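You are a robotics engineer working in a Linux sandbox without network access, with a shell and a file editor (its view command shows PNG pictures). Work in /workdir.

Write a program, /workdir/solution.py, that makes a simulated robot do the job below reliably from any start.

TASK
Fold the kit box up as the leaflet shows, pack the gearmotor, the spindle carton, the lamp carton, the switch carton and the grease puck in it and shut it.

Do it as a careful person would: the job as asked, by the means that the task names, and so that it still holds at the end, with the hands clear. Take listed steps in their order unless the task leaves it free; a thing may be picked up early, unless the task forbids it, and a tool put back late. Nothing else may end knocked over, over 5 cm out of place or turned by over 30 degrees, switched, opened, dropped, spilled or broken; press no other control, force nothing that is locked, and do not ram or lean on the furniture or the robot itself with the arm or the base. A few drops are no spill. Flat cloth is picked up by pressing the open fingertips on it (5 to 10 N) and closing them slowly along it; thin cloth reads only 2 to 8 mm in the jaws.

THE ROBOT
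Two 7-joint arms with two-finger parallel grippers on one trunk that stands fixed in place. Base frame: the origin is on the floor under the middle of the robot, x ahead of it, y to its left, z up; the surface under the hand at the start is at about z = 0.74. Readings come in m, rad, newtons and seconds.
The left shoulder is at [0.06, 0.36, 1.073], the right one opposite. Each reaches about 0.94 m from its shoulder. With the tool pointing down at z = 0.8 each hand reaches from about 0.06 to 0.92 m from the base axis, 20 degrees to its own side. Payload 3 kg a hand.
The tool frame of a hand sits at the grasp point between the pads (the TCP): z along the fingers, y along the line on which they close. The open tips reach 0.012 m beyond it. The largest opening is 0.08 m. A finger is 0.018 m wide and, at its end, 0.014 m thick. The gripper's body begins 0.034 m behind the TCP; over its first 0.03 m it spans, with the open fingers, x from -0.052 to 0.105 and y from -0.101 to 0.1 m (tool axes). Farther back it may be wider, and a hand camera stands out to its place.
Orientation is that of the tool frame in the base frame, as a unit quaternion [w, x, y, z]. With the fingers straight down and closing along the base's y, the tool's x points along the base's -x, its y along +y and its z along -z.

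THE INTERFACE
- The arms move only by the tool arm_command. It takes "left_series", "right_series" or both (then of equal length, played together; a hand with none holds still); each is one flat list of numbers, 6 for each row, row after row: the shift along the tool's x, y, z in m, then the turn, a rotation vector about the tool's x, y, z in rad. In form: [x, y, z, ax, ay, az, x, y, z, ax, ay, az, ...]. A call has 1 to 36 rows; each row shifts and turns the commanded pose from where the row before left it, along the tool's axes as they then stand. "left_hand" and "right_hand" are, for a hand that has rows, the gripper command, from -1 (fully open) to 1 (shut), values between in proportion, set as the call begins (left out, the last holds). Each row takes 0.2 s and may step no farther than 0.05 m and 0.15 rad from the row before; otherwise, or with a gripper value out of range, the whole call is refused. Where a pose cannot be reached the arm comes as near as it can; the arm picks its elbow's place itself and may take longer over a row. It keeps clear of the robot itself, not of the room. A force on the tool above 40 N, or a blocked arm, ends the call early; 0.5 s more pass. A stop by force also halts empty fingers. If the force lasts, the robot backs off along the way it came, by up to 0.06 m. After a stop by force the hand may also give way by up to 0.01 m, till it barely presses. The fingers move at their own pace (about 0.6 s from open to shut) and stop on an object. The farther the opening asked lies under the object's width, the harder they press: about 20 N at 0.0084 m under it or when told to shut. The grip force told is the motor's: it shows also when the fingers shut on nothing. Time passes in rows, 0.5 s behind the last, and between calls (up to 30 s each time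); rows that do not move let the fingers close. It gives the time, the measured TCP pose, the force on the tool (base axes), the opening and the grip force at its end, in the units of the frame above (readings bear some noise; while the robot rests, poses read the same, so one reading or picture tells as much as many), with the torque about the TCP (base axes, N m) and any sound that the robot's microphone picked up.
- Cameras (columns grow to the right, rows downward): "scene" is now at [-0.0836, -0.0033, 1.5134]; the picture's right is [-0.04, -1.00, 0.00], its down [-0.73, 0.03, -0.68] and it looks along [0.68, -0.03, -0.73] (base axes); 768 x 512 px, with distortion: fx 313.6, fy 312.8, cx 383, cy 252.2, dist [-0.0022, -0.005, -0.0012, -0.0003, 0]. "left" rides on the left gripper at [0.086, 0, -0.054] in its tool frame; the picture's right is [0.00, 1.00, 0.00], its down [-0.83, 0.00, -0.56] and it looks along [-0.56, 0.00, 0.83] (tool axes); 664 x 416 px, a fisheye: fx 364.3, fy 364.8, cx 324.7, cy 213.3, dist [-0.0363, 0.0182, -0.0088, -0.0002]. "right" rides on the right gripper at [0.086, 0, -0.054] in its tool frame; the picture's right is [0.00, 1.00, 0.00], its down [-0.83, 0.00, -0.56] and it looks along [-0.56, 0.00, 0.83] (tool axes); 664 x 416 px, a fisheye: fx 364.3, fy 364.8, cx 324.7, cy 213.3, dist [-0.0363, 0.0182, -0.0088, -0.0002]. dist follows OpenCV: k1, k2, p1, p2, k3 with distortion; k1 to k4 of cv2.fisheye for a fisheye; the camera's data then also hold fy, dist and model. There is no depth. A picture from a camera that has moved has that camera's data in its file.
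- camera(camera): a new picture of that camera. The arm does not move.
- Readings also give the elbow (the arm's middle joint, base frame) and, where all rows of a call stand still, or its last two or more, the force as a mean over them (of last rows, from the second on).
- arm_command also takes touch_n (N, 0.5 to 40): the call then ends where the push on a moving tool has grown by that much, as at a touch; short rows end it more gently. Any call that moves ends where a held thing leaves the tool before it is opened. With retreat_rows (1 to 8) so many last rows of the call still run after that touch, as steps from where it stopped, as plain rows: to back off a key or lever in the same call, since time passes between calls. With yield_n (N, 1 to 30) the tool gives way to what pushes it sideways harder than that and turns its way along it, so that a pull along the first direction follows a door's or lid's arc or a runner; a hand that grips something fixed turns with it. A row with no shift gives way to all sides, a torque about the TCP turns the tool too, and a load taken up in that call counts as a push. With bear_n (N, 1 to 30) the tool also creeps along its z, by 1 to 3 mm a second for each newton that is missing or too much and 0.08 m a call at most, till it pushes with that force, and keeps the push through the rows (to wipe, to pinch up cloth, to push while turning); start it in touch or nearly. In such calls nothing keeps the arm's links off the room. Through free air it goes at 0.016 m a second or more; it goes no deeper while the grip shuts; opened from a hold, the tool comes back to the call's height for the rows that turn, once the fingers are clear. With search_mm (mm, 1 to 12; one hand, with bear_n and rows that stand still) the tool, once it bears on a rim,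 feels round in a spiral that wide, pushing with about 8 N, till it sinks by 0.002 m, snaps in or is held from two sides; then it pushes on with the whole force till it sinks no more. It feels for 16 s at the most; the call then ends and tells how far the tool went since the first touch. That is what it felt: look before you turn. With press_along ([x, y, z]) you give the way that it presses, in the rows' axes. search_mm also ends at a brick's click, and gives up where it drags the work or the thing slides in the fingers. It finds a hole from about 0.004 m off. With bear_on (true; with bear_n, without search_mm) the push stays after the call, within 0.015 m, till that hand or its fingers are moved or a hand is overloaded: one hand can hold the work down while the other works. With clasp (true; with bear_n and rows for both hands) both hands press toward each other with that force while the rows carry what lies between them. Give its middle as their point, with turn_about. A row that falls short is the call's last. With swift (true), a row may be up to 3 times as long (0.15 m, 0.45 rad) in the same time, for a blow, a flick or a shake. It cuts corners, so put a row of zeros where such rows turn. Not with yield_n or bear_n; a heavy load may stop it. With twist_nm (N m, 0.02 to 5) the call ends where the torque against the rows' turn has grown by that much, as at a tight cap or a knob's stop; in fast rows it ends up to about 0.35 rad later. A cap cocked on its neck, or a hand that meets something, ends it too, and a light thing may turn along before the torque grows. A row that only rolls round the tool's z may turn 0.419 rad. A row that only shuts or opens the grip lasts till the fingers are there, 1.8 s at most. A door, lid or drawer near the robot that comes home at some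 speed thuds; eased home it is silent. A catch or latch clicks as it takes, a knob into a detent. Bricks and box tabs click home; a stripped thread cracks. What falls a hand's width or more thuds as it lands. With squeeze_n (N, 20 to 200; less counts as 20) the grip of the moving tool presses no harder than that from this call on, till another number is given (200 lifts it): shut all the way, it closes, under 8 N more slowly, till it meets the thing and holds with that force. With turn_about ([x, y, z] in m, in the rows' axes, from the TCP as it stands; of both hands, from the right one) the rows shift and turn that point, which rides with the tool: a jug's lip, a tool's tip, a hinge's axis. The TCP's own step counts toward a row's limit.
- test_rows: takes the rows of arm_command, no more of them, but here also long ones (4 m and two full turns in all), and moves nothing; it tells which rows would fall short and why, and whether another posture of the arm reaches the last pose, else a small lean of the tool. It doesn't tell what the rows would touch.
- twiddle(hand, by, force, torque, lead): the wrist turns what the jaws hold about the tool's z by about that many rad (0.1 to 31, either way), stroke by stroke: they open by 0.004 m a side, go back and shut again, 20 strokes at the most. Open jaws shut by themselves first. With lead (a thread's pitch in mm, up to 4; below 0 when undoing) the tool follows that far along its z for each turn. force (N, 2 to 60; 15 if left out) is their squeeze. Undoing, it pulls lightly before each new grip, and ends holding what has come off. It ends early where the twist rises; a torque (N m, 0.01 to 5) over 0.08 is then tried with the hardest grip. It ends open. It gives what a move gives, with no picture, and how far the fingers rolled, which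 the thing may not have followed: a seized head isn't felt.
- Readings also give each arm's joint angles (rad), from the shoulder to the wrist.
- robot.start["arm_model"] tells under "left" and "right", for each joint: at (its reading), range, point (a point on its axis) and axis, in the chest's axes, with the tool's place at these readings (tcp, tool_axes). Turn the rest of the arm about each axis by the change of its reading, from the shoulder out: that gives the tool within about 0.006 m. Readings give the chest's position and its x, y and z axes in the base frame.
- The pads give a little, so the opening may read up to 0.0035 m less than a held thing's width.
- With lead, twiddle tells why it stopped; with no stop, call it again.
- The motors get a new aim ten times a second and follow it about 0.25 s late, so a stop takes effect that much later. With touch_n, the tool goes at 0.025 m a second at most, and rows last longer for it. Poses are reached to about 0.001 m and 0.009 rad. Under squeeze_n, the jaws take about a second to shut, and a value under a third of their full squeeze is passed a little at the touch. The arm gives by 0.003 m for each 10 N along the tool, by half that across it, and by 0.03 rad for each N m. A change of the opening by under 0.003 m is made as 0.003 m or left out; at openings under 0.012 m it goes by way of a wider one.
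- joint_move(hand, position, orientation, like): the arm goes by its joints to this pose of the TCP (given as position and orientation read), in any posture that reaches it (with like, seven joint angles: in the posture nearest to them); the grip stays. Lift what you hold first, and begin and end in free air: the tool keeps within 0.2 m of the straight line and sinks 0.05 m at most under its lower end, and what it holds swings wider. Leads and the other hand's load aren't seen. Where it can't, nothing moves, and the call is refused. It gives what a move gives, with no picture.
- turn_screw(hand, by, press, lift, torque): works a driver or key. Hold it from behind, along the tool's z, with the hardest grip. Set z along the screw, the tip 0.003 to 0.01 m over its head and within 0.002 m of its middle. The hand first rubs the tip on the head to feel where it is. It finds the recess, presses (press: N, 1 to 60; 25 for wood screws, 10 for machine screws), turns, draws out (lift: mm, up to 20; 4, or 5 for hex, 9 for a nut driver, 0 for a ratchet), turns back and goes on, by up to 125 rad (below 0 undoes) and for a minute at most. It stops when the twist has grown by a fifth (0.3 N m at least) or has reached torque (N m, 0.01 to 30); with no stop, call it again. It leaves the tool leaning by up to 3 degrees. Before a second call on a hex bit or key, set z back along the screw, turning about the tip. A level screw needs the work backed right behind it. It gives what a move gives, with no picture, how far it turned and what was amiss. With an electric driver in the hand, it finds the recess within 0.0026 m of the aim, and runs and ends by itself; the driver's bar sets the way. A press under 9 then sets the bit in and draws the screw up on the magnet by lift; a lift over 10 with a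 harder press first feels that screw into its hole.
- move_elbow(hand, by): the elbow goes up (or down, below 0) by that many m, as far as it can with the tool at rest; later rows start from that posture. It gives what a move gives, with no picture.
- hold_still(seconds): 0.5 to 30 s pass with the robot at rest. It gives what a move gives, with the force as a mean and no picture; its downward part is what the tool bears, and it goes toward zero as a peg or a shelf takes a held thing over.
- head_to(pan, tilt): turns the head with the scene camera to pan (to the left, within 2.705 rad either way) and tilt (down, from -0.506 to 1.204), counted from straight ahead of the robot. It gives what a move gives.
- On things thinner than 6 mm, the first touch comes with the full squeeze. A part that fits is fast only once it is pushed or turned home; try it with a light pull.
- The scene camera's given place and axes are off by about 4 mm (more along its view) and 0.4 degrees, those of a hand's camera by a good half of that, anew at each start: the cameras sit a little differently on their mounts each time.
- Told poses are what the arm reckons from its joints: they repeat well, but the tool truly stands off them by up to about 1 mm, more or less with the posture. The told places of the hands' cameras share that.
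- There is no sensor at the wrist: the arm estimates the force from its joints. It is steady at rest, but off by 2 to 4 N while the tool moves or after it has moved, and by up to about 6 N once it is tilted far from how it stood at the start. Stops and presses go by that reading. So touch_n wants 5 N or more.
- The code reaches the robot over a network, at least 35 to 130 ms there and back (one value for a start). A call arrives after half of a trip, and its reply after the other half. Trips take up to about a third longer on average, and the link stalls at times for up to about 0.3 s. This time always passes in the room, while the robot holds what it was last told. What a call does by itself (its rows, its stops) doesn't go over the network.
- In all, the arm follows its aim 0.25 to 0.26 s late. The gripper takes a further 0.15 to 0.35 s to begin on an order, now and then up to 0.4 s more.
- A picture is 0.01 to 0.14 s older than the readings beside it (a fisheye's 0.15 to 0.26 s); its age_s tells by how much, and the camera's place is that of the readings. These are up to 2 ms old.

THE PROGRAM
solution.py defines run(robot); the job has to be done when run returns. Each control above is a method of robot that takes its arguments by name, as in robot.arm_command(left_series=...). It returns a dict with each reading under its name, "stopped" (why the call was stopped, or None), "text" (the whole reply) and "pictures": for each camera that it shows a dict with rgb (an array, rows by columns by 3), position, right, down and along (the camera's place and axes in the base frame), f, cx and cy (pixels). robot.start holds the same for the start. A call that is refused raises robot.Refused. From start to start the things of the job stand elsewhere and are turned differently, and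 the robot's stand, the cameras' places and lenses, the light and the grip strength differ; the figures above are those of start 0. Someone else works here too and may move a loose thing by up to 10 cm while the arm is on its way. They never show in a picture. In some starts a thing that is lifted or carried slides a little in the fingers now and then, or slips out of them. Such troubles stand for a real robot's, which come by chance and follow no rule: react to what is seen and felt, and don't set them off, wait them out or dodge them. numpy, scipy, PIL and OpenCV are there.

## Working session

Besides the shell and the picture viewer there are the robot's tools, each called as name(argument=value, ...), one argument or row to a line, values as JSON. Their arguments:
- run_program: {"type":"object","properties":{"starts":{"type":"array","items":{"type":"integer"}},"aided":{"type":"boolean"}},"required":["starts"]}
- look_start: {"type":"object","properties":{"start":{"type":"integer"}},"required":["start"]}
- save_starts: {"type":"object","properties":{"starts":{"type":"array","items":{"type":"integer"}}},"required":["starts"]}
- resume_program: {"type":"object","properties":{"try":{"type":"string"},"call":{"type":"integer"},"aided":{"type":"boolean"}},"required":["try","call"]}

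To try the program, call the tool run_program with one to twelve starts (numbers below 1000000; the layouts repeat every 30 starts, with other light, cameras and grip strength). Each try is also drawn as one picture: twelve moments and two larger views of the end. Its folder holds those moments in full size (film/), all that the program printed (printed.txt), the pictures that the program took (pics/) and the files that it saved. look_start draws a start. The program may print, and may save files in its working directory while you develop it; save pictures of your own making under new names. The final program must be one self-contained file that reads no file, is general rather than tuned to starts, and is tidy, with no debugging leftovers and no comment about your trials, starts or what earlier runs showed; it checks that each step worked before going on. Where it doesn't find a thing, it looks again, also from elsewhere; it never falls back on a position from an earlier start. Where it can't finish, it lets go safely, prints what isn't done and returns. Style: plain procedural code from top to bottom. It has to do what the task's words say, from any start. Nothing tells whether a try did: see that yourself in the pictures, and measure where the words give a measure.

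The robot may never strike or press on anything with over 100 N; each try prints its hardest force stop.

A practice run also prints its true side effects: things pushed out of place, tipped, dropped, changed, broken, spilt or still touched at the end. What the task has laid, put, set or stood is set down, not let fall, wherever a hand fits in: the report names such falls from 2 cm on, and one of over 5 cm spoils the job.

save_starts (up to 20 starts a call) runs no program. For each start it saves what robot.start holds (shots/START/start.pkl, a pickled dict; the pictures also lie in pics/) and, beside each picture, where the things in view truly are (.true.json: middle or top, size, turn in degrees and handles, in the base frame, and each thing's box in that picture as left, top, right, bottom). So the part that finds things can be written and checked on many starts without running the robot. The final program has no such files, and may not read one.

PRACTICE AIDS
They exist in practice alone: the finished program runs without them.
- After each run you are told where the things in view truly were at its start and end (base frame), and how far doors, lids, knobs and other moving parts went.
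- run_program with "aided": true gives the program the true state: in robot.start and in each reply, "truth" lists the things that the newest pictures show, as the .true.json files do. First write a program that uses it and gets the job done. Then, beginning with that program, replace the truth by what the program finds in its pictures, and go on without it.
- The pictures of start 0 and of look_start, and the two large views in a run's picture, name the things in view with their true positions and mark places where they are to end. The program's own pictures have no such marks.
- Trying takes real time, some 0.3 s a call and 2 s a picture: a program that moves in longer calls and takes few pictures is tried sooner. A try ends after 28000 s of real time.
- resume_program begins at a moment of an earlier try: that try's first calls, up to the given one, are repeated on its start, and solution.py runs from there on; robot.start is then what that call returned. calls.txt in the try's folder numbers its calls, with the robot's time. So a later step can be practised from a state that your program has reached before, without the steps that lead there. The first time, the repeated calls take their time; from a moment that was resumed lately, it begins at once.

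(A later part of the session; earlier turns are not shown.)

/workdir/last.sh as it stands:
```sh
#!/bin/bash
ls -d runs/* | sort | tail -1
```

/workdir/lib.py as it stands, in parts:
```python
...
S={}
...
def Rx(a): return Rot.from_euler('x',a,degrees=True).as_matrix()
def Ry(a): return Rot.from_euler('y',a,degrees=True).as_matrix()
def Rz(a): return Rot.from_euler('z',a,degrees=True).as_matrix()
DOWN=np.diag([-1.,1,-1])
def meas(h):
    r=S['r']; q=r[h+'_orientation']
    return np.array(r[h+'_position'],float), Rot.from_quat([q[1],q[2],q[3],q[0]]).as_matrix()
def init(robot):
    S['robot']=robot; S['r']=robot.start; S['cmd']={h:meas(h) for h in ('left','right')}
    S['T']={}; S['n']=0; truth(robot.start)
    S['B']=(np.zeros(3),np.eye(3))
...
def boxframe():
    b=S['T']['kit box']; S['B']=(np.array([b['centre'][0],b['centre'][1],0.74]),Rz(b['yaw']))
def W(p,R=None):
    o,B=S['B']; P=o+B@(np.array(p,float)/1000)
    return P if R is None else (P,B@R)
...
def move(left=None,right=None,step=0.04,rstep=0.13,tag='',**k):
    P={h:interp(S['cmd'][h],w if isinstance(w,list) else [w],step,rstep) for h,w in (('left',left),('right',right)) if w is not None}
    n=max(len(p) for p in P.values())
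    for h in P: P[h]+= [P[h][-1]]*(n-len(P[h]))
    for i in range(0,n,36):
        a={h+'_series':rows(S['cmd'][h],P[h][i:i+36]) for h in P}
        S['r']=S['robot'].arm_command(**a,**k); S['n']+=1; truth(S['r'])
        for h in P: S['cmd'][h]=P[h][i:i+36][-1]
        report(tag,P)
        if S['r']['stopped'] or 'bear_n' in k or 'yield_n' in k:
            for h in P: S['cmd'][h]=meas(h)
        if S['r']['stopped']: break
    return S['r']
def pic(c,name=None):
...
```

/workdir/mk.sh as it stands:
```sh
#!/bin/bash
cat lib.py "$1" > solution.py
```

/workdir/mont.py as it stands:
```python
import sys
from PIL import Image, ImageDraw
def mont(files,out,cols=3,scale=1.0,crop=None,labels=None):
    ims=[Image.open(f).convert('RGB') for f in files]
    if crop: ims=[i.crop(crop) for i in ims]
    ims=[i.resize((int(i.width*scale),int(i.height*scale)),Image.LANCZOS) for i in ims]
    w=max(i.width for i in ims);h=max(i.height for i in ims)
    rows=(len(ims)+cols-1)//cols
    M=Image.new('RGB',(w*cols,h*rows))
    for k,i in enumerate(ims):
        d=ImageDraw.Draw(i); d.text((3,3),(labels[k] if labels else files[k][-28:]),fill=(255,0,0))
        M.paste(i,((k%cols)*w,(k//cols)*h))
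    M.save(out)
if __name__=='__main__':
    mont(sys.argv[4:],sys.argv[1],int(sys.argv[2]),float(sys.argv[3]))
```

```bash
cd /workdir; d=$(./last.sh); cat $d/log.txt | cut -c1-200; python3 -c "
from mont import mont
mont([f'$d/{n}.png' for n in ('a0','a160','a157','a154','a151','a149')],'v/a.png',3,2.5,crop=(230,200,430,400))"
```

```text
[1]  t=3.0 l: p=[-149.9  199.8  150.1] err=[ 0.1 -0.2  0.1] a=0.3 F=[ 1.1  0.8 -0.5] w=79.9 r: p=[-170.7  -50.2  100. ] err=[-0.7 -0.2  0. ] a=0.3 F=[1.8 0.9 1.8] w=0.0 
[2]  t=4.6 l: p=[-150.2   89.9   45.2] err=[-0.2 -0.1  0.2] a=0.3 F=[ 1.2  0.3 -1.4] w=79.9 r: p=[-170.1  -50.1   21.9] err=[-0.1 -0.1 -0.1] a=0.3 F=[-0.5  0.4  1.6] w=0.0 
[3]  t=6.1 r: p=[-166.   -49.6   12.8] err=[-0.   0.4  0. ] a=0.3 F=[0.6 0.7 1. ] w=0.0 
[4] still t=7.3 r: p=[-166.2  -49.7   12.8] err=[-0.2  0.3  0. ] a=0.3 F=[0.7 0.6 0.8] w=0.0 
[5] pic left a0:  box [0. 0. 1.] yaw 3.0 tilt 0
[6] x-163 t=8.8 r: p=[-163.6  -50.    12.6] err=[-0.6 -0.  -0.2] a=0.3 F=[-0.7  1.1  1.2] w=0.0 
[7] x-162 t=9.9 r: p=[-162.1  -49.8   12.8] err=[-0.1  0.2  0. ] a=0.3 F=[-1.2  1.5  2.6] w=0.0 
[8] x-161 t=10.9 r: p=[-160.8  -50.1   12.8] err=[ 0.2 -0.1  0. ] a=0.3 F=[-0.6 -1.1  2.2] w=0.0 
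[9] x-160 t=12.0 r: p=[-160.   -50.3   12.8] err=[ 0.  -0.3  0. ] a=0.3 F=[-0.   1.3  1.6] w=0.0 
[10] pic left a160:  box [0. 0. 1.] yaw 3.0 tilt 0
[11] x-159 t=13.3 r: p=[-159.3  -50.3   12.9] err=[-0.3 -0.3  0.1] a=0.3 F=[0.8 3.5 1.1] w=0.0 
[12] x-158 t=14.3 r: p=[-158.1  -49.3   12.6] err=[-0.1  0.7 -0.2] a=0.3 F=[0.7 2.1 1.6] w=0.0 
[13] x-157 t=15.6 r: p=[-156.9  -49.5   12.7] err=[ 0.1  0.5 -0.1] a=0.3 F=[1.2 2.7 0.2] w=0.0 
[14] pic left a157:  box [0. 0. 1.] yaw 3.0 tilt 0
[15] x-156 t=17.0 r: p=[-156.   -49.6   12.6] err=[-0.   0.4 -0.2] a=0.3 F=[1.  2.3 1.3] w=0.0 
[16] x-155 t=18.0 r: p=[-155.2  -49.8   12.8] err=[-0.2  0.2  0. ] a=0.3 F=[0.2 2.4 1.8] w=0.0 
[17] x-154 t=19.0 r: p=[-154.   -49.8   12.7] err=[-0.   0.2 -0.1] a=0.3 F=[-1.1  1.6  0.8] w=0.0 
[18] pic left a154:  box [0. 0. 1.] yaw 3.0 tilt 0
[19] x-153 t=20.4 r: p=[-153.2  -49.9   12.7] err=[-0.2  0.1 -0.1] a=0.3 F=[-1.   0.5  0.3] w=0.0 
[20] x-152 t=21.5 r: p=[-152.1  -50.1   12.7] err=[-0.1 -0.1 -0.1] a=0.3 F=[-1.1  2.6  0.2] w=0.0 
[21] x-151 t=22.5 r: p=[-151.2  -50.    12.6] err=[-0.2  0.  -0.2] a=0.3 F=[-0.2  2.3  1.6] w=0.0 
[22] pic left a151:  box [ 2.  -0.1  2. ] yaw 3.0 tilt 0
[23] x-150 t=23.8 r: p=[-150.   -49.9   12.6] err=[-0.   0.1 -0.2] a=0.3 F=[-0.3  1.8  1.1] w=0.0 
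[24] x-149 t=24.9 r: p=[-149.1  -50.3   12.6] err=[-0.1 -0.3 -0.2] a=0.3 F=[-0.8  0.2  0.1] w=0.0 
[25] pic left a149:  box [ 4.  -0.2  2. ] yaw 3.0 tilt 0
```

View /workdir/v/a.png

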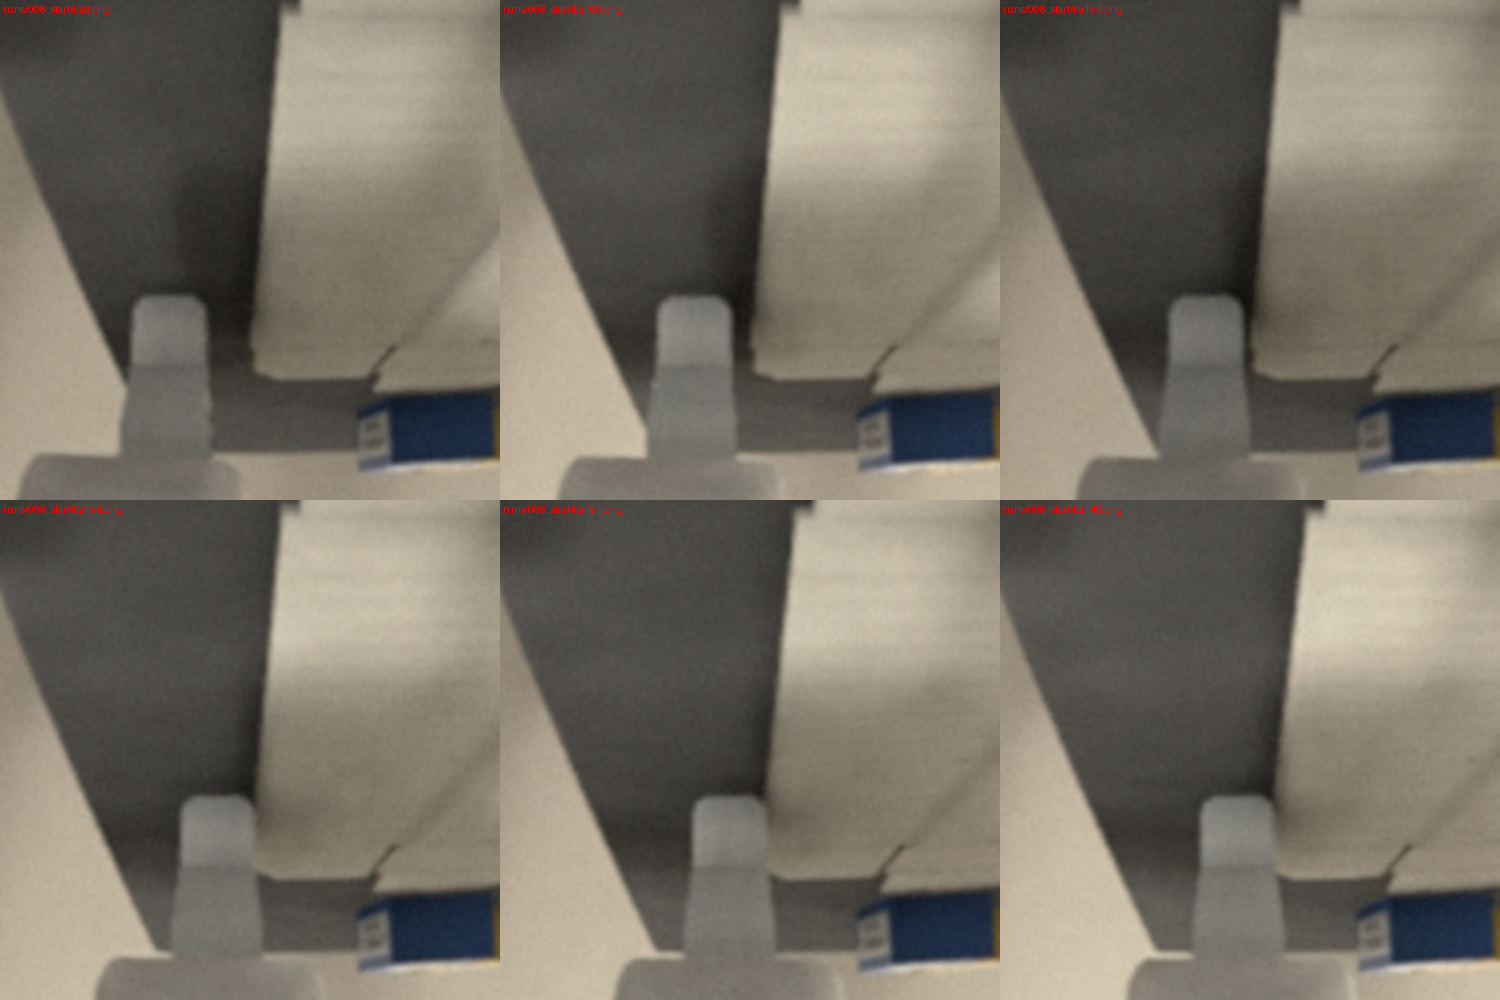

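```bash
cd /workdir
cat > e2.py <<'E'
def run(robot):
    init(robot); boxframe()
    RL=Rx(-20)@Rz(-90)@DOWN
    RR=Ry(-2.5)@Rz(90)@DOWN
    z=12.7+53.5*np.sin(np.radians(2.5))
    move(left=W([30,85,100],RL),right=W([-110,-50,100],RR),left_hand=1,right_hand=-1)
    move(left=W([30,85,25],RL),right=W([-110,-50,25],RR))
    move(left=W([30,85,12],RL),step=0.003,tag='hold')
    move(right=W([-110,-50,z],RR),step=0.003)
    x=-105
    path=[W([x+1,-50,z],RR)]+[W([x+1+0.6*d,-50,z+d],RR) for d in (1,2,4,6,8,10)]
    move(right=path,step=0.003,tag='lift')
    pic('right','a0')
    path=[W([x+7+48*(1-np.cos(t)),-50,z+48*np.sin(t)],RR) for t in np.radians([15,20,25,30])]
    move(right=path,step=0.01,tag='lift')
    pic('right','a1')
    pic('scene','s')
E
./mk.sh e2.py
```

```text
(no output)
```

run_program(
  starts=[4],
  aided=true,
)

```text
start 4: the program ran to its end; ended at 12 s after 9 calls; force stops 0; side effects: kit box is still touched; picture: runs/009_start4/film.png
truly, at the start (base frame, m): kit box middle [0.568, -0.111, 0.741], turned 3.0 degrees; gearmotor middle [0.458, 0.394, 0.756], turned -148.0 degrees; kit box inside top [0.568, -0.11, 0.743], turned 3.0 degrees; spindle carton middle [0.526, -0.386, 0.757], turned -97.0 degrees; lamp carton middle [0.575, -0.473, 0.756], turned -122.0 degrees; switch carton middle [0.801, -0.406, 0.751], turned 125.0 degrees; grease puck middle [0.662, 0.34, 0.755], turned 50.0 degrees; kit box left front ear middle [0.453, -0.244, 0.741], turned to -0.0 degrees (shut 90.0, open 0.0); kit box inner wall middle [0.576, -0.291, 0.741], turned to 0.0 degrees (shut 90.0, open 0.0); kit box wall top middle [0.575, -0.264, 0.741], turned to 0.0 degrees (shut 90.0, open 0.0); kit box front wall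 middle [0.574, -0.237, 0.741], turned to -0.0 degrees (shut 90.0, open 0.0); kit box left back ear middle [0.441, 0.008, 0.741], turned to 0.0 degrees (shut 90.0, open 0.0); kit box left lid wing middle [0.445, 0.133, 0.741], turned to 0.0 degrees (shut 90.0, open 0.0); kit box left side middle [0.447, -0.117, 0.741], turned to 0.0 degrees (shut 90.0, open 0.0); kit box back wall middle [0.562, 0.014, 0.741], turned to -0.0 degrees (shut 90.0, open 0.0); kit box lid middle [0.556, 0.135, 0.741], turned to 0.0 degrees (shut 90.0, open 0.0)
truly, at the end (base frame, m): kit box middle [0.569, -0.112, 0.741], turned 3.0 degrees; gearmotor middle [0.458, 0.394, 0.756], turned -148.0 degrees; kit box inside top [0.569, -0.11, 0.743], turned 3.0 degrees; spindle carton middle [0.526, -0.386, 0.757], turned -97.0 degrees; lamp carton middle [0.575, -0.473, 0.756], turned -122.0 degrees; switch carton middle [0.801, -0.406, 0.751], turned 125.0 degrees; grease puck middle [0.662, 0.34, 0.755], turned 50.0 degrees; kit box back wall middle [0.562, 0.014, 0.741], turned to 0.0 degrees (shut 90.0, open 0.0); kit box left side middle [0.448, -0.118, 0.742], turned to 0.0 degrees (shut 90.0, open 0.0); kit box left front ear middle [0.455, -0.245, 0.742], turned to -0.0 degrees (shut 90.0, open 0.0); kit box right back ear middle [0.683, 0.019, 0.741], turned to 0.0 degrees (shut 90.0, open 0.0); kit box right side middle [0.689, -0.106, 0.741], turned to 0.0 degrees (shut 90.0, open 0.0); kit box front wall middle [0.575, -0.237, 0.742], turned to -0.0 degrees (shut 90.0, open 0.0); kit box wall top middle [0.577, -0.265, 0.742], turned to -0.0 degrees (shut 90.0, open 0.0); kit box left back ear middle [0.442, 0.007, 0.741], turned to 0.0 degrees (shut 90.0, open 0.0); kit box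 lid middle [0.556, 0.134, 0.742], turned to -0.0 degrees (shut 90.0, open 0.0)
truly, parts that move: kit box left front ear turns from 90 (shut) to 0 (open) degrees: -0 at the start, -0 to -0 on the way, -0 at the end; kit box inner wall turns from 90 (shut) to 0 (open) degrees: 0 at the start, 0 to 0 on the way, 0 at the end; kit box wall top turns from 90 (shut) to 0 (open) degrees: 0 at the start, 0 to 0 on the way, -0 at the end; kit box front wall turns from 90 (shut) to 0 (open) degrees: -0 at the start, -0 to -0 on the way, -0 at the end; kit box left back ear turns from 90 (shut) to 0 (open) degrees: 0 at the start, 0 to 0 on the way, 0 at the end; kit box left lid wing turns from 90 (shut) to 0 (open) degrees: 0 at the start, 0 to 0 on the way, 0 at the end; kit box left side turns from 90 (shut) to 0 (open) degrees: 0 at the start, 0 to 0 on the way, 0 at the end; kit box back wall turns from 90 (shut) to 0 (open) degrees: -0 at the start, -0 to -0 on the way, 0 at the end
```

```bash
cd /workdir; d=$(./last.sh); cat $d/log.txt | cut -c1-200; python3 -c "
from mont import mont
mont([f'$d/{n}.png' for n in ('a0','a1','s')],'v/a.png',3,0.7)"
```

```text
[1]  t=3.3 l: p=[30.  85.7 99.4] err=[ 0.   0.7 -0.6] a=0.1 F=[ 0.4  0.2 -1.7] w=0.0 r: p=[-109.6  -49.5  100.2] err=[0.4 0.5 0.2] a=0.2 F=[ 1.  -0.6  2.5] w=79.9 
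[2]  t=4.5 l: p=[29.9 85.1 25. ] err=[-0.1  0.1  0. ] a=0.1 F=[ 1.1  0.2 -1.7] w=0.0 r: p=[-109.3  -50.    25.1] err=[ 0.7 -0.   0.1] a=0.4 F=[0.3 0.5 2.3] w=79.9 
[3] hold t=6.1 l: p=[30.1 85.3 17.5] err=[0.1 0.3 5.5] a=0.2 F=[-2.6  2.   9.5] w=0.0 
[4]  t=7.6 r: p=[-109.9  -49.7   15.1] err=[0.1 0.3 0.1] a=0.4 F=[0.7 0.8 2.4] w=79.9 
[5] lift t=9.8 r: p=[-97.6 -49.8  24.7] err=[ 0.4  0.2 -0.3] a=0.2 F=[-0.7  0.4  1.7] w=79.9 
[6] pic right a0:  box [ 0.9 -1.1  1. ] yaw 3.0 tilt 0
[7] lift t=11.6 r: p=[-91.7 -50.2  38.9] err=[-0.1 -0.2 -0.1] a=0.3 F=[-0.2 -0.4  0.7] w=79.9 
[8] pic right a1:  box [ 0.9 -1.1  1. ] yaw 3.0 tilt 0
[9] pic scene s:  box [ 0.9 -1.1  1. ] yaw 3.0 tilt 0
```

View /workdir/v/a.png

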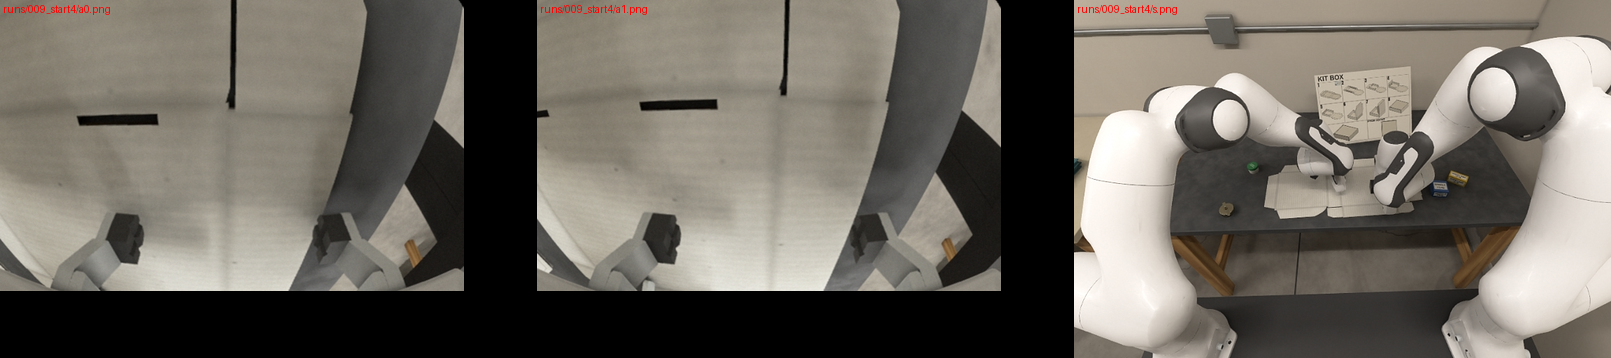

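```bash
cd /workdir; cat > e2.py <<'E'
def run(robot):
    init(robot); boxframe()
    RL=Ry(15)@Rz(-180)@DOWN
    RR=DOWN
    move(left=W([50,0,100],Rz(-90)@DOWN),left_hand=-1,right_hand=1,right=W([-165,0,100],RR))
    move(left=W([50,0,25],RL),right=W([-165,0,22],RR))
    move(left=W([50,0,11],RL),right=W([-158,0,13],RR),step=0.003,tag='hold')
    pic('right')
    for x in (-153,-152,-151,-150,-148,-146):
        move(right=W([x,0,13],RR),left=S['cmd']['left'],tag='push')
        pic('right')
    move(right=W([-136,0,13],RR),step=0.002,touch_n=5,tag='push')
    pic('right')
    move(right=W([-170,0,30],RR))
    move(left=W([80,0,11],RL),step=0.003,tag='drag')
    pic('scene')
    move(left=W([80,30,11],RL),step=0.01,tag='drag')
    pic('scene','s')
E
./mk.sh e2.py
```

```text
(no output)
```

run_program(
  starts=[4],
  aided=true,
)

```text
start 4: the program ran to its end; ended at 22 s after 23 calls; force stops 0; side effects: none; picture: runs/010_start4/film.png
truly, at the start (base frame, m): kit box middle [0.568, -0.111, 0.741], turned 3.0 degrees; gearmotor middle [0.458, 0.394, 0.756], turned -148.0 degrees; kit box inside top [0.568, -0.11, 0.743], turned 3.0 degrees; spindle carton middle [0.526, -0.386, 0.757], turned -97.0 degrees; lamp carton middle [0.575, -0.473, 0.756], turned -122.0 degrees; switch carton middle [0.801, -0.406, 0.751], turned 125.0 degrees; grease puck middle [0.662, 0.34, 0.755], turned 50.0 degrees; kit box left front ear middle [0.453, -0.244, 0.741], turned to -0.0 degrees (shut 90.0, open 0.0); kit box inner wall middle [0.576, -0.291, 0.741], turned to 0.0 degrees (shut 90.0, open 0.0); kit box wall top middle [0.575, -0.264, 0.741], turned to 0.0 degrees (shut 90.0, open 0.0); kit box front wall middle [0.574,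 -0.237, 0.741], turned to -0.0 degrees (shut 90.0, open 0.0); kit box left back ear middle [0.441, 0.008, 0.741], turned to 0.0 degrees (shut 90.0, open 0.0); kit box left lid wing middle [0.445, 0.133, 0.741], turned to 0.0 degrees (shut 90.0, open 0.0); kit box left side middle [0.447, -0.117, 0.741], turned to 0.0 degrees (shut 90.0, open 0.0); kit box back wall middle [0.562, 0.014, 0.741], turned to -0.0 degrees (shut 90.0, open 0.0); kit box lid middle [0.556, 0.135, 0.741], turned to 0.0 degrees (shut 90.0, open 0.0)
truly, at the end (base frame, m): kit box middle [0.577, -0.11, 0.741], turned 3.0 degrees; gearmotor middle [0.458, 0.394, 0.756], turned -148.0 degrees; kit box inside top [0.577, -0.108, 0.743], turned 3.0 degrees; spindle carton middle [0.526, -0.386, 0.757], turned -97.0 degrees; lamp carton middle [0.575, -0.473, 0.756], turned -122.0 degrees; switch carton middle [0.801, -0.406, 0.751], turned 125.0 degrees; grease puck middle [0.662, 0.34, 0.755], turned 50.0 degrees; kit box right side middle [0.698, -0.103, 0.742], turned to 0.1 degrees (shut 90.0, open 0.0); kit box left side middle [0.457, -0.117, 0.742], turned to 0.1 degrees (shut 90.0, open 0.0); kit box right back ear middle [0.691, 0.022, 0.742], turned to 0.1 degrees (shut 90.0, open 0.0); kit box back wall middle [0.571, 0.016, 0.741], turned to 0.0 degrees (shut 90.0, open 0.0); kit box left back ear middle [0.45, 0.008, 0.742], turned to 0.1 degrees (shut 90.0, open 0.0); kit box left front ear middle [0.464, -0.244, 0.742], turned to 0.1 degrees (shut 90.0, open 0.0); kit box right front ear middle [0.705, -0.231, 0.742], turned to 0.0 degrees (shut 90.0, open 0.0); kit box front wall middle [0.584, -0.236, 0.742], turned to 0.1 degrees (shut 90.0, open 0.0); kit box wall top middle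 [0.586, -0.263, 0.742], turned to -0.0 degrees (shut 90.0, open 0.0)
truly, parts that move: kit box left front ear turns from 90 (shut) to 0 (open) degrees: -0 at the start, -0 to 0.1 on the way, 0.1 at the end; kit box inner wall turns from 90 (shut) to 0 (open) degrees: 0 at the start, 0 to 0 on the way, 0 at the end; kit box wall top turns from 90 (shut) to 0 (open) degrees: 0 at the start, 0 to 0 on the way, -0 at the end; kit box front wall turns from 90 (shut) to 0 (open) degrees: -0 at the start, -0 to 0.1 on the way, 0.1 at the end; kit box left back ear turns from 90 (shut) to 0 (open) degrees: 0 at the start, 0 to 0.1 on the way, 0.1 at the end; kit box left lid wing turns from 90 (shut) to 0 (open) degrees: 0 at the start, 0 to 0 on the way, 0 at the end; kit box left side turns from 90 (shut) to 0 (open) degrees: 0 at the start, 0 to 0.1 on the way, 0.1 at the end; kit box back wall turns from 90 (shut) to 0 (open) degrees: -0 at the start, -0 to -0 on the way, 0 at the end
```

```bash
cd /workdir; d=$(./last.sh); cat $d/log.txt | cut -c1-260
```

```text
[1]  t=3.8 l: p=[50.1 -0.8 99.6] err=[ 0.1 -0.8 -0.4] a=0.3 F=[-1.5 -0.5 -0.4] w=79.9 r: p=[-165.3    0.3  100.1] err=[-0.3  0.3  0.1] a=0.3 F=[ 2.5 -0.3  2.6] w=0.0 
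[2]  t=7.0 l: p=[49.7 -0.8 24.6] err=[-0.3 -0.8 -0.4] a=0.4 F=[-0.8  0.5 -1. ] w=79.9 r: p=[-164.7   -0.1   22.2] err=[ 0.3 -0.1  0.2] a=0.3 F=[-0.  -0.2  4.1] w=0.0 
[3] hold t=8.7 l: p=[49.9 -0.9 17.1] err=[-0.1 -0.9  6.1] a=0.2 F=[-4.   3.7 10.6] w=79.9 r: p=[-157.9   -0.1   13.3] err=[ 0.1 -0.1  0.3] a=0.3 F=[-0.9  0.4  1.8] w=0.0 
[4] pic right None:  box [-0.1 -1.   1. ] yaw 3.0 tilt 0
[5] push t=9.7 l: p=[49.9 -0.9 17.1] err=[-0.1 -0.9  6.1] a=0.2 F=[-3.9  3.7 10.6] w=79.9 r: p=[-153.2    0.1   13.5] err=[-0.2  0.1  0.5] a=0.3 F=[0.5 1.1 2.1] w=0.0 
[6] pic right None:  box [-0.1 -1.   1. ] yaw 3.0 tilt 0
[7] push t=10.7 l: p=[50.2 -1.  17.1] err=[ 0.2 -1.   6.1] a=0.2 F=[-2.9  3.2 10.6] w=79.9 r: p=[-152.7   -0.    13.7] err=[-0.7 -0.   0.7] a=0.3 F=[-1.   0.6  2.5] w=0.0 
[8] pic right None:  box [-0.1 -1.   1. ] yaw 3.0 tilt 0
[9] push t=11.7 l: p=[51.  -1.3 17.2] err=[ 1.  -1.3  6.2] a=0.2 F=[-0.4  2.3  9.6] w=79.9 r: p=[-151.8   -0.2   12.9] err=[-0.8 -0.2 -0.1] a=0.3 F=[-3.9 -0.3  1.8] w=0.0 
[10] pic right None:  box [ 0.9 -1.1  1. ] yaw 3.0 tilt 0
[11] push t=12.7 l: p=[51.4 -1.3 17.2] err=[ 1.4 -1.3  6.2] a=0.3 F=[0.5 1.3 8.5] w=79.9 r: p=[-151.3   -0.2   12.8] err=[-1.3 -0.2 -0.2] a=0.3 F=[-4.  -1.4  3.6] w=0.0 
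[12] pic right None:  box [ 0.9 -1.1  1. ] yaw 3.0 tilt 0
[13] push t=13.7 l: p=[52.4 -1.1 17.1] err=[ 2.4 -1.1  6.1] a=0.4 F=[2.8 0.3 8.2] w=79.9 r: p=[-150.     0.5   12.7] err=[-2.   0.5 -0.3] a=0.3 F=[-5.8 -0.2 -0.1] w=0.0 
[14] pic right None:  box [ 3.  -0.2  1. ] yaw 3.0 tilt 0
[15] push t=14.7 l: p=[53.  -0.8 16.9] err=[ 3.  -0.8  5.9] a=0.4 F=[4.  0.5 7.9] w=79.9 r: p=[-148.3    0.3   12.4] err=[-2.3  0.3 -0.6] a=0.3 F=[-7.  -0.2  1.9] w=0.0 
[16] pic right None:  box [ 4.  -0.2  1. ] yaw 3.0 tilt 0
[17] push t=16.2 r: p=[-145.     0.1   12.7] err=[-9.   0.1 -0.3] a=0.4 F=[ 1.2 -0.3 -0.6] w=0.0 STOP stopped in row 4 (right hand): the force on the tool changed by as much as was asked; the  
[18] pic right None:  box [9.  0.5 1. ] yaw 3.0 tilt 0
[19]  t=17.2 r: p=[-170.2   -0.2   30.3] err=[-0.2 -0.2  0.3] a=0.4 F=[2.  0.1 0.2] w=0.0 
[20] drag t=19.9 l: p=[83.4 -0.3 17.3] err=[ 3.4 -0.3  6.3] a=0.4 F=[-0.   1.2 -0.7] w=79.9 
[21] pic scene None:  box [10.   0.5  1. ] yaw 3.0 tilt 0
[22] drag t=21.3 l: p=[83.4 29.3 17.4] err=[ 3.4 -0.7  6.4] a=0.6 F=[-0.3  0.9 -1.1] w=79.9 
[23] pic scene s:  box [9.  0.5 1. ] yaw 3.0 tilt 0
```

```bash
cd /workdir; python3 - <<'E'
s=open('lib.py').read()
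s=s.replace("""        if S['r']['stopped'] or 'bear_n' in k or 'yield_n' in k:
            for h in P: S['cmd'][h]=meas(h)""","""        if S['r']['stopped'] or 'bear_n' in k or 'yield_n' in k:
            for h in (('left','right') if S['r']['stopped'] else P): S['cmd'][h]=meas(h)""")
open('lib.py','w').write(s)
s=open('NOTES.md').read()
s=s.replace("Blank creeps under holder (static preload relaxes) -> use continuous moves","ANY stop resets BOTH hands' commanded pose to measured (holder press lost). Friction holds statically; lateral compliance ~3.5mm/10N per arm; point holder lets blank rotate -> hold in line/open fingers")
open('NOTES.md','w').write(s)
E
cat > e2.py <<'E'
def run(robot):
    init(robot); boxframe()
    RL=Ry(15)@Rz(-180)@DOWN
    RR=DOWN
    move(left=W([60,0,100],Rz(-90)@DOWN),left_hand=-1,right_hand=1,right=W([-165,0,100],RR))
    move(left=W([60,0,25],RL),right=W([-165,0,22],RR))
    move(left=W([60,0,9],RL),right=W([-158,0,12.8],RR),step=0.003,tag='hold')
    z=12.8;x=-148
    move(right=W([x,0,z],RR),step=0.002,tag='push')
    for th in (3,6,10,20,30,45,60):
        t=np.radians(th)
        move(right=W([x+48*(1-np.cos(t)),0,z+48*np.sin(t)],RR),left=S['cmd']['left'],step=0.003,tag=f'th{th}')
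        pic('right',f'b{th}')
    pic('scene','s')
E
./mk.sh e2.py
```

```text
(no output)
```

run_program(
  starts=[4],
  aided=true,
)

```text
start 4: the program ran to its end; ended at 22 s after 19 calls; force stops 1, the hardest at 40 N; side effects: kit box is still touched; picture: runs/011_start4/film.png
truly, at the start (base frame, m): kit box middle [0.568, -0.111, 0.741], turned 3.0 degrees; gearmotor middle [0.458, 0.394, 0.756], turned -148.0 degrees; kit box inside top [0.568, -0.11, 0.743], turned 3.0 degrees; spindle carton middle [0.526, -0.386, 0.757], turned -97.0 degrees; lamp carton middle [0.575, -0.473, 0.756], turned -122.0 degrees; switch carton middle [0.801, -0.406, 0.751], turned 125.0 degrees; grease puck middle [0.662, 0.34, 0.755], turned 50.0 degrees; kit box left front ear middle [0.453, -0.244, 0.741], turned to -0.0 degrees (shut 90.0, open 0.0); kit box inner wall middle [0.576, -0.291, 0.741], turned to 0.0 degrees (shut 90.0, open 0.0); kit box wall top middle [0.575, -0.264, 0.741], turned to 0.0 degrees (shut 90.0, open 0.0); kit box front wall middle [0.574, -0.237, 0.741], turned to -0.0 degrees (shut 90.0, open 0.0); kit box left back ear middle [0.441, 0.008, 0.741], turned to 0.0 degrees (shut 90.0, open 0.0); kit box left lid wing middle [0.445, 0.133, 0.741], turned to 0.0 degrees (shut 90.0, open 0.0); kit box left side middle [0.447, -0.117, 0.741], turned to 0.0 degrees (shut 90.0, open 0.0); kit box back wall middle [0.562, 0.014, 0.741], turned to -0.0 degrees (shut 90.0, open 0.0); kit box lid middle [0.556, 0.135, 0.741], turned to 0.0 degrees (shut 90.0, open 0.0)
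truly, at the end (base frame, m): kit box middle [0.57, -0.112, 0.741], turned 3.0 degrees; gearmotor middle [0.458, 0.394, 0.756], turned -148.0 degrees; kit box inside top [0.57, -0.11, 0.743], turned 3.0 degrees; spindle carton middle [0.526, -0.386, 0.757], turned -97.0 degrees; lamp carton middle [0.575, -0.473, 0.756], turned -122.0 degrees; switch carton middle [0.801, -0.406, 0.751], turned 125.0 degrees; grease puck middle [0.662, 0.34, 0.755], turned 50.0 degrees; kit box left side middle [0.45, -0.118, 0.742], turned to 0.5 degrees (shut 90.0, open 0.0); kit box right side middle [0.691, -0.106, 0.742], turned to 0.4 degrees (shut 90.0, open 0.0); kit box left back ear middle [0.444, 0.007, 0.742], turned to 0.0 degrees (shut 90.0, open 0.0); kit box left front ear middle [0.456, -0.245, 0.742], turned to -0.0 degrees (shut 90.0, open 0.0); kit box right back ear middle [0.685, 0.019, 0.742], turned to 0.0 degrees (shut 90.0, open 0.0); kit box back wall middle [0.564, 0.014, 0.742], turned to 0.1 degrees (shut 90.0, open 0.0); kit box front wall middle [0.577, -0.237, 0.742], turned to 0.0 degrees (shut 90.0, open 0.0); kit box right front ear middle [0.697, -0.233, 0.742], turned to 0.0 degrees (shut 90.0, open 0.0); kit box wall top middle [0.578, -0.265, 0.742], turned to -0.0 degrees (shut 90.0, open 0.0)
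truly, parts that move: kit box left front ear turns from 90 (shut) to 0 (open) degrees: -0 at the start, -0 to -0 on the way, -0 at the end; kit box inner wall turns from 90 (shut) to 0 (open) degrees: 0 at the start, 0 to 0 on the way, 0 at the end; kit box wall top turns from 90 (shut) to 0 (open) degrees: 0 at the start, 0 to 0 on the way, -0 at the end; kit box front wall turns from 90 (shut) to 0 (open) degrees: -0 at the start, -0 to -0 on the way, 0 at the end; kit box left back ear turns from 90 (shut) to 0 (open) degrees: 0 at the start, 0 to 0 on the way, 0 at the end; kit box left lid wing turns from 90 (shut) to 0 (open) degrees: 0 at the start, 0 to 0 on the way, 0 at the end; kit box left side turns from 90 (shut) to 0 (open) degrees: 0 at the start, 0 to 5.4 on the way, 0.5 at the end; kit box back wall turns from 90 (shut) to 0 (open) degrees: -0 at the start, -0 to 0.1 on the way, 0.1 at the end
```

```bash
cd /workdir; d=$(./last.sh); cat $d/log.txt | cut -c1-260
```

```text
[1]  t=3.6 l: p=[60.4  0.  99.2] err=[ 0.4  0.  -0.8] a=0.4 F=[-0.8 -0.4  0.5] w=79.9 r: p=[-164.9    0.    99.8] err=[ 0.1  0.  -0.2] a=0.2 F=[ 0.7 -0.4  0.9] w=0.0 
[2]  t=6.9 l: p=[59.4 -0.5 24.3] err=[-0.6 -0.5 -0.7] a=0.4 F=[-0.6  1.4 -1.6] w=79.9 r: p=[-164.7   -0.3   22. ] err=[ 0.3 -0.3  0. ] a=0.2 F=[0.1 1.5 2.7] w=0.0 
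[3] hold t=8.7 l: p=[60.6 -0.1 17. ] err=[ 0.6 -0.1  8. ] a=0.1 F=[-3.8  5.9 13.4] w=79.9 r: p=[-157.9   -0.    12.4] err=[ 0.1 -0.  -0.4] a=0.2 F=[-0.3  0.4  0.6] w=0.0 
[4] push t=10.4 r: p=[-150.8    0.1   12.6] err=[-2.8  0.1 -0.2] a=0.4 F=[-7.2 -1.   3.4] w=0.0 
[5] th3 t=11.2 l: p=[62.9 -0.6 17. ] err=[ 2.9 -0.6  8. ] a=0.3 F=[ 1.8  2.1 11.6] w=79.9 r: p=[-150.5   -0.    14.6] err=[-2.6 -0.  -0.7] a=0.5 F=[-6.1  1.2 -2.9] w=0.0 
[6] pic right b3: LS=2 box [ 1.9 -1.1  1. ] yaw 3.0 tilt 0
[7] th6 t=12.3 l: p=[63.1 -0.6 17. ] err=[ 3.1 -0.6  8. ] a=0.3 F=[ 2.3  2.  11.3] w=79.9 r: p=[-150.1   -0.1   16.1] err=[-2.4 -0.1 -1.7] a=0.5 F=[-6.5 -1.4 -2.6] w=0.0 
[8] pic right b6: LS=4 box [ 1.9 -1.1  1. ] yaw 3.0 tilt 0
[9] th10 t=13.8 l: p=[63.4 -0.6 17.1] err=[ 3.4 -0.6  8.1] a=0.5 F=[ 2.7  1.9 11.2] w=79.9 r: p=[-149.9   -0.2   19.2] err=[-2.6 -0.2 -1.9] a=0.5 F=[-4.7 -1.  -1.3] w=0.0 
[10] pic right b10: LS=5 box [ 2.9 -1.2  2. ] yaw 3.0 tilt 0
[11] th20 t=15.2 l: p=[63.3 -0.5 17.3] err=[ 3.3 -0.5  8.3] a=0.3 F=[-0.3  2.1 -0.1] w=79.9 r: p=[-148.6   -0.2   21.1] err=[-3.5 -0.2 -8.1] a=0.2 F=[ 0.5 -0.4  1.6] w=0.0 STOP stopped in row 2 (left hand): the force on the tool passed its limit at 40 N (the r
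[12] pic right b20: LS=0 box [ 1.9 -1.1  1. ] yaw 3.0 tilt 0
[13] th30 t=17.3 l: p=[63.2 -0.5 17.3] err=[-0.1  0.   0. ] a=0.0 F=[-0.4  2.  -0.7] w=79.9 r: p=[-141.5   -0.8   36.4] err=[ 0.  -0.8 -0.4] a=0.2 F=[1.6 1.5 0.2] w=0.0 
[14] pic right b30: LS=0 box [ 1.9 -1.1  1. ] yaw 3.0 tilt 0
[15] th45 t=19.3 l: p=[63.2 -0.5 17.3] err=[-0.1  0.   0. ] a=0.0 F=[-0.3  1.9 -1. ] w=79.9 r: p=[-133.9   -0.4   46.8] err=[ 0.  -0.4  0.1] a=0.2 F=[0.7 1.2 2.1] w=0.0 
[16] pic right b45: LS=0 box [ 1.9 -1.1  1. ] yaw 3.0 tilt 0
[17] th60 t=21.2 l: p=[63.2 -0.6 17.3] err=[-0.1 -0.1  0. ] a=0.0 F=[-0.3  1.9 -0.9] w=79.9 r: p=[-123.7   -0.2   54.5] err=[ 0.3 -0.2  0.1] a=0.2 F=[-0.   1.   1.4] w=0.0 
[18] pic right b60: LS=0 box [ 1.9 -1.1  1. ] yaw 3.0 tilt 0
[19] pic scene s: LS=0 box [ 1.9 -1.1  1. ] yaw 3.0 tilt 0
```

```bash
cd /workdir; cat > e2.py <<'E'
def run(robot):
    init(robot); boxframe()
    RL=Rz(-180)@DOWN
    RR=Ry(-2.5)@Rz(90)@DOWN
    z=12.8+53.5*np.sin(np.radians(2.5))
    move(left=W([110,0,100],Rz(-90)@DOWN),left_hand=-1,right_hand=-1,right=W([-112,0,100],RR))
    move(left=W([88,0,25],RL),right=W([-112,0,25],RR))
    move(left=W([88,0,7],RL),right=W([-110,0,z],RR),step=0.003,tag='hold')
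    x=-104.5+9
    move(right=W([x,0,z],RR),left=S['cmd']['left'],step=0.003,tag='push')
    for th in (3,6,10,15,20,30,45,60):
        t=np.radians(th)
        move(right=W([x+48*(1-np.cos(t)),0,z+48*np.sin(t)],RR),left=S['cmd']['left'],step=0.003,tag=f'th{th}')
        pic('right',f'b{th}')
    move(right=W([x-15,0,z+40],RR),step=0.003)
    pic('right','c')
    pic('scene','s')
E
./mk.sh e2.py
```

```text
(no output)
```

run_program(
  starts=[4],
  aided=true,
)

```text
start 4: the program ran to its end; ended at 26 s after 23 calls; force stops 0; side effects: kit box is still touched; picture: runs/012_start4/film.png
truly, at the start (base frame, m): kit box middle [0.568, -0.111, 0.741], turned 3.0 degrees; gearmotor middle [0.458, 0.394, 0.756], turned -148.0 degrees; kit box inside top [0.568, -0.11, 0.743], turned 3.0 degrees; spindle carton middle [0.526, -0.386, 0.757], turned -97.0 degrees; lamp carton middle [0.575, -0.473, 0.756], turned -122.0 degrees; switch carton middle [0.801, -0.406, 0.751], turned 125.0 degrees; grease puck middle [0.662, 0.34, 0.755], turned 50.0 degrees; kit box left front ear middle [0.453, -0.244, 0.741], turned to -0.0 degrees (shut 90.0, open 0.0); kit box inner wall middle [0.576, -0.291, 0.741], turned to 0.0 degrees (shut 90.0, open 0.0); kit box wall top middle [0.575, -0.264, 0.741], turned to 0.0 degrees (shut 90.0, open 0.0); kit box front wall middle [0.574, -0.237, 0.741], turned to -0.0 degrees (shut 90.0, open 0.0); kit box left back ear middle [0.441, 0.008, 0.741], turned to 0.0 degrees (shut 90.0, open 0.0); kit box left lid wing middle [0.445, 0.133, 0.741], turned to 0.0 degrees (shut 90.0, open 0.0); kit box left side middle [0.447, -0.117, 0.741], turned to 0.0 degrees (shut 90.0, open 0.0); kit box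 back wall middle [0.562, 0.014, 0.741], turned to -0.0 degrees (shut 90.0, open 0.0); kit box lid middle [0.556, 0.135, 0.741], turned to 0.0 degrees (shut 90.0, open 0.0)
truly, at the end (base frame, m): kit box middle [0.569, -0.112, 0.741], turned 3.0 degrees; gearmotor middle [0.458, 0.394, 0.756], turned -148.0 degrees; kit box inside top [0.569, -0.11, 0.743], turned 3.0 degrees; spindle carton middle [0.526, -0.386, 0.757], turned -97.0 degrees; lamp carton middle [0.575, -0.473, 0.756], turned -122.0 degrees; switch carton middle [0.801, -0.406, 0.751], turned 125.0 degrees; grease puck middle [0.662, 0.34, 0.755], turned 50.0 degrees; kit box left side middle [0.448, -0.118, 0.742], turned to -0.0 degrees (shut 90.0, open 0.0); kit box right side middle [0.69, -0.106, 0.741], turned to 0.1 degrees (shut 90.0, open 0.0); kit box left back ear middle [0.443, 0.007, 0.742], turned to 0.0 degrees (shut 90.0, open 0.0); kit box right back ear middle [0.683, 0.019, 0.742], turned to 0.1 degrees (shut 90.0, open 0.0); kit box right front ear middle [0.696, -0.234, 0.742], turned to 0.0 degrees (shut 90.0, open 0.0); kit box left front ear middle [0.455, -0.245, 0.742], turned to -0.0 degrees (shut 90.0, open 0.0); kit box back wall middle [0.563, 0.013, 0.741], turned to 0.1 degrees (shut 90.0, open 0.0); kit box front wall middle [0.575, -0.238, 0.742], turned to 0.0 degrees (shut 90.0, open 0.0); kit box wall top middle [0.576, -0.265, 0.742], turned to -0.0 degrees (shut 90.0, open 0.0)
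truly, parts that move: kit box left front ear turns from 90 (shut) to 0 (open) degrees: -0 at the start, -0 to -0 on the way, -0 at the end; kit box inner wall turns from 90 (shut) to 0 (open) degrees: 0 at the start, 0 to 0 on the way, 0 at the end; kit box wall top turns from 90 (shut) to 0 (open) degrees: 0 at the start, 0 to 0 on the way, -0 at the end; kit box front wall turns from 90 (shut) to 0 (open) degrees: -0 at the start, -0 to -0 on the way, 0 at the end; kit box left back ear turns from 90 (shut) to 0 (open) degrees: 0 at the start, 0 to 0 on the way, 0 at the end; kit box left lid wing turns from 90 (shut) to 0 (open) degrees: 0 at the start, 0 to 0 on the way, 0 at the end; kit box left side turns from 90 (shut) to 0 (open) degrees: 0 at the start, 0 to 0 on the way, -0 at the end; kit box back wall turns from 90 (shut) to 0 (open) degrees: -0 at the start, -0 to 0.1 on the way, 0.1 at the end
```

```bash
cd /workdir; d=$(./last.sh); cat $d/log.txt | cut -c1-260
```

```text
[1]  t=3.2 l: p=[109.6  -0.1  99. ] err=[-0.4 -0.1 -1. ] a=0.4 F=[ 0.4  0.8 -0.7] w=79.9 r: p=[-112.1    0.6  100.1] err=[-0.1  0.6  0.1] a=0.4 F=[1.1 0.9 3. ] w=79.9 
[2]  t=6.5 l: p=[88.2 -0.7 24.5] err=[ 0.2 -0.7 -0.5] a=0.4 F=[ 0.2  1.5 -0.7] w=79.9 r: p=[-112.2    0.3   25. ] err=[-0.2  0.3  0. ] a=0.2 F=[-0.  -0.5  2.1] w=79.9 
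[3] hold t=8.3 l: p=[88.6 -0.5 15.2] err=[ 0.6 -0.5  8.2] a=0.3 F=[-5.3  5.  15.7] w=79.9 r: p=[-110.     0.7   15.1] err=[-0.   0.7 -0. ] a=0.2 F=[ 0.4 -0.2  2.4] w=79.9 
[4] push t=9.9 l: p=[88.7 -0.5 15.2] err=[ 0.7 -0.5  8.2] a=0.3 F=[-5.1  4.6 15.7] w=79.9 r: p=[-110.     0.7   15.1] err=[-14.5   0.7  -0. ] a=0.2 F=[ 0.5 -0.1  2.4] w=79.9 
[5] th3 t=10.7 l: p=[88.8 -0.5 15.2] err=[ 0.8 -0.5  8.2] a=0.3 F=[-4.7  4.1 15.1] w=79.9 r: p=[-110.    -0.    17.5] err=[-14.5  -0.   -0.1] a=0.2 F=[0.4 1.9 1.7] w=79.9 
[6] pic right b3:  box [ 0.9 -1.1  1. ] yaw 3.0 tilt 0
[7] th6 t=11.9 l: p=[88.8 -0.6 15.2] err=[ 0.8 -0.6  8.2] a=0.3 F=[-4.6  4.1 15.5] w=79.9 r: p=[-110.3   -0.    17.8] err=[-15.   -0.   -2.4] a=0.2 F=[1.2 1.2 0.2] w=79.9 
[8] pic right b6:  box [ 0.9 -1.1  1. ] yaw 3.0 tilt 0
[9] th10 t=13.2 l: p=[88.8 -0.6 15.2] err=[ 0.8 -0.6  8.2] a=0.3 F=[-4.6  4.  15.5] w=79.9 r: p=[-110.3   -0.    17.7] err=[-15.5  -0.   -5.8] a=0.2 F=[1.2 1.2 0.1] w=79.9 
[10] pic right b10:  box [ 0.9 -1.1  1. ] yaw 3.0 tilt 0
[11] th15 t=14.6 l: p=[88.9 -0.7 15.2] err=[ 0.9 -0.7  8.2] a=0.3 F=[-4.3  3.9 15.4] w=79.9 r: p=[-110.3   -0.    17.7] err=[-16.4  -0.   -9.9] a=0.2 F=[1.2 1.2 0.2] w=79.9 
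[12] pic right b15:  box [ 0.9 -1.1  1. ] yaw 3.0 tilt 0
[13] th20 t=15.9 l: p=[88.9 -0.7 15.2] err=[ 0.9 -0.7  8.2] a=0.3 F=[-4.3  3.7 15.4] w=79.9 r: p=[-110.3   -0.    17.7] err=[-17.6  -0.  -13.9] a=0.2 F=[1.2 1.2 0.2] w=79.9 
[14] pic right b20:  box [ 0.9 -1.1  1. ] yaw 3.0 tilt 0
[15] th30 t=17.5 l: p=[89.  -0.7 15.2] err=[ 1.  -0.7  8.2] a=0.3 F=[-4.2  3.6 15.5] w=79.9 r: p=[-110.3   -0.    17.7] err=[-21.2  -0.  -21.4] a=0.2 F=[1.2 1.3 0.2] w=79.9 
[16] pic right b30:  box [ 0.9 -1.1  1. ] yaw 3.0 tilt 0
[17] th45 t=19.5 l: p=[89.  -0.8 15.2] err=[ 1.  -0.8  8.2] a=0.3 F=[-4.   3.5 15.3] w=79.9 r: p=[-110.3   -0.    17.7] err=[-28.8  -0.  -31.4] a=0.2 F=[1.2 1.3 0.3] w=79.9 
[18] pic right b45:  box [ 0.9 -1.1  1. ] yaw 3.0 tilt 0
[19] th60 t=21.5 l: p=[89.  -0.8 15.2] err=[ 1.  -0.8  8.2] a=0.3 F=[-3.9  3.5 15.1] w=79.9 r: p=[-110.3   -0.    17.7] err=[-38.8  -0.  -39. ] a=0.2 F=[1.2 1.3 0.2] w=79.9 
[20] pic right b60:  box [ 0.9 -1.1  1. ] yaw 3.0 tilt 0
[21]  t=25.2 r: p=[-149.     1.    15.8] err=[-38.5   1.  -39.3] a=0.2 F=[1.9 0.5 2.5] w=79.9 
[22] pic right c:  box [ 0.9 -1.1  1. ] yaw 3.0 tilt 0
[23] pic scene s:  box [ 0.9 -1.1  1. ] yaw 3.0 tilt 0
```

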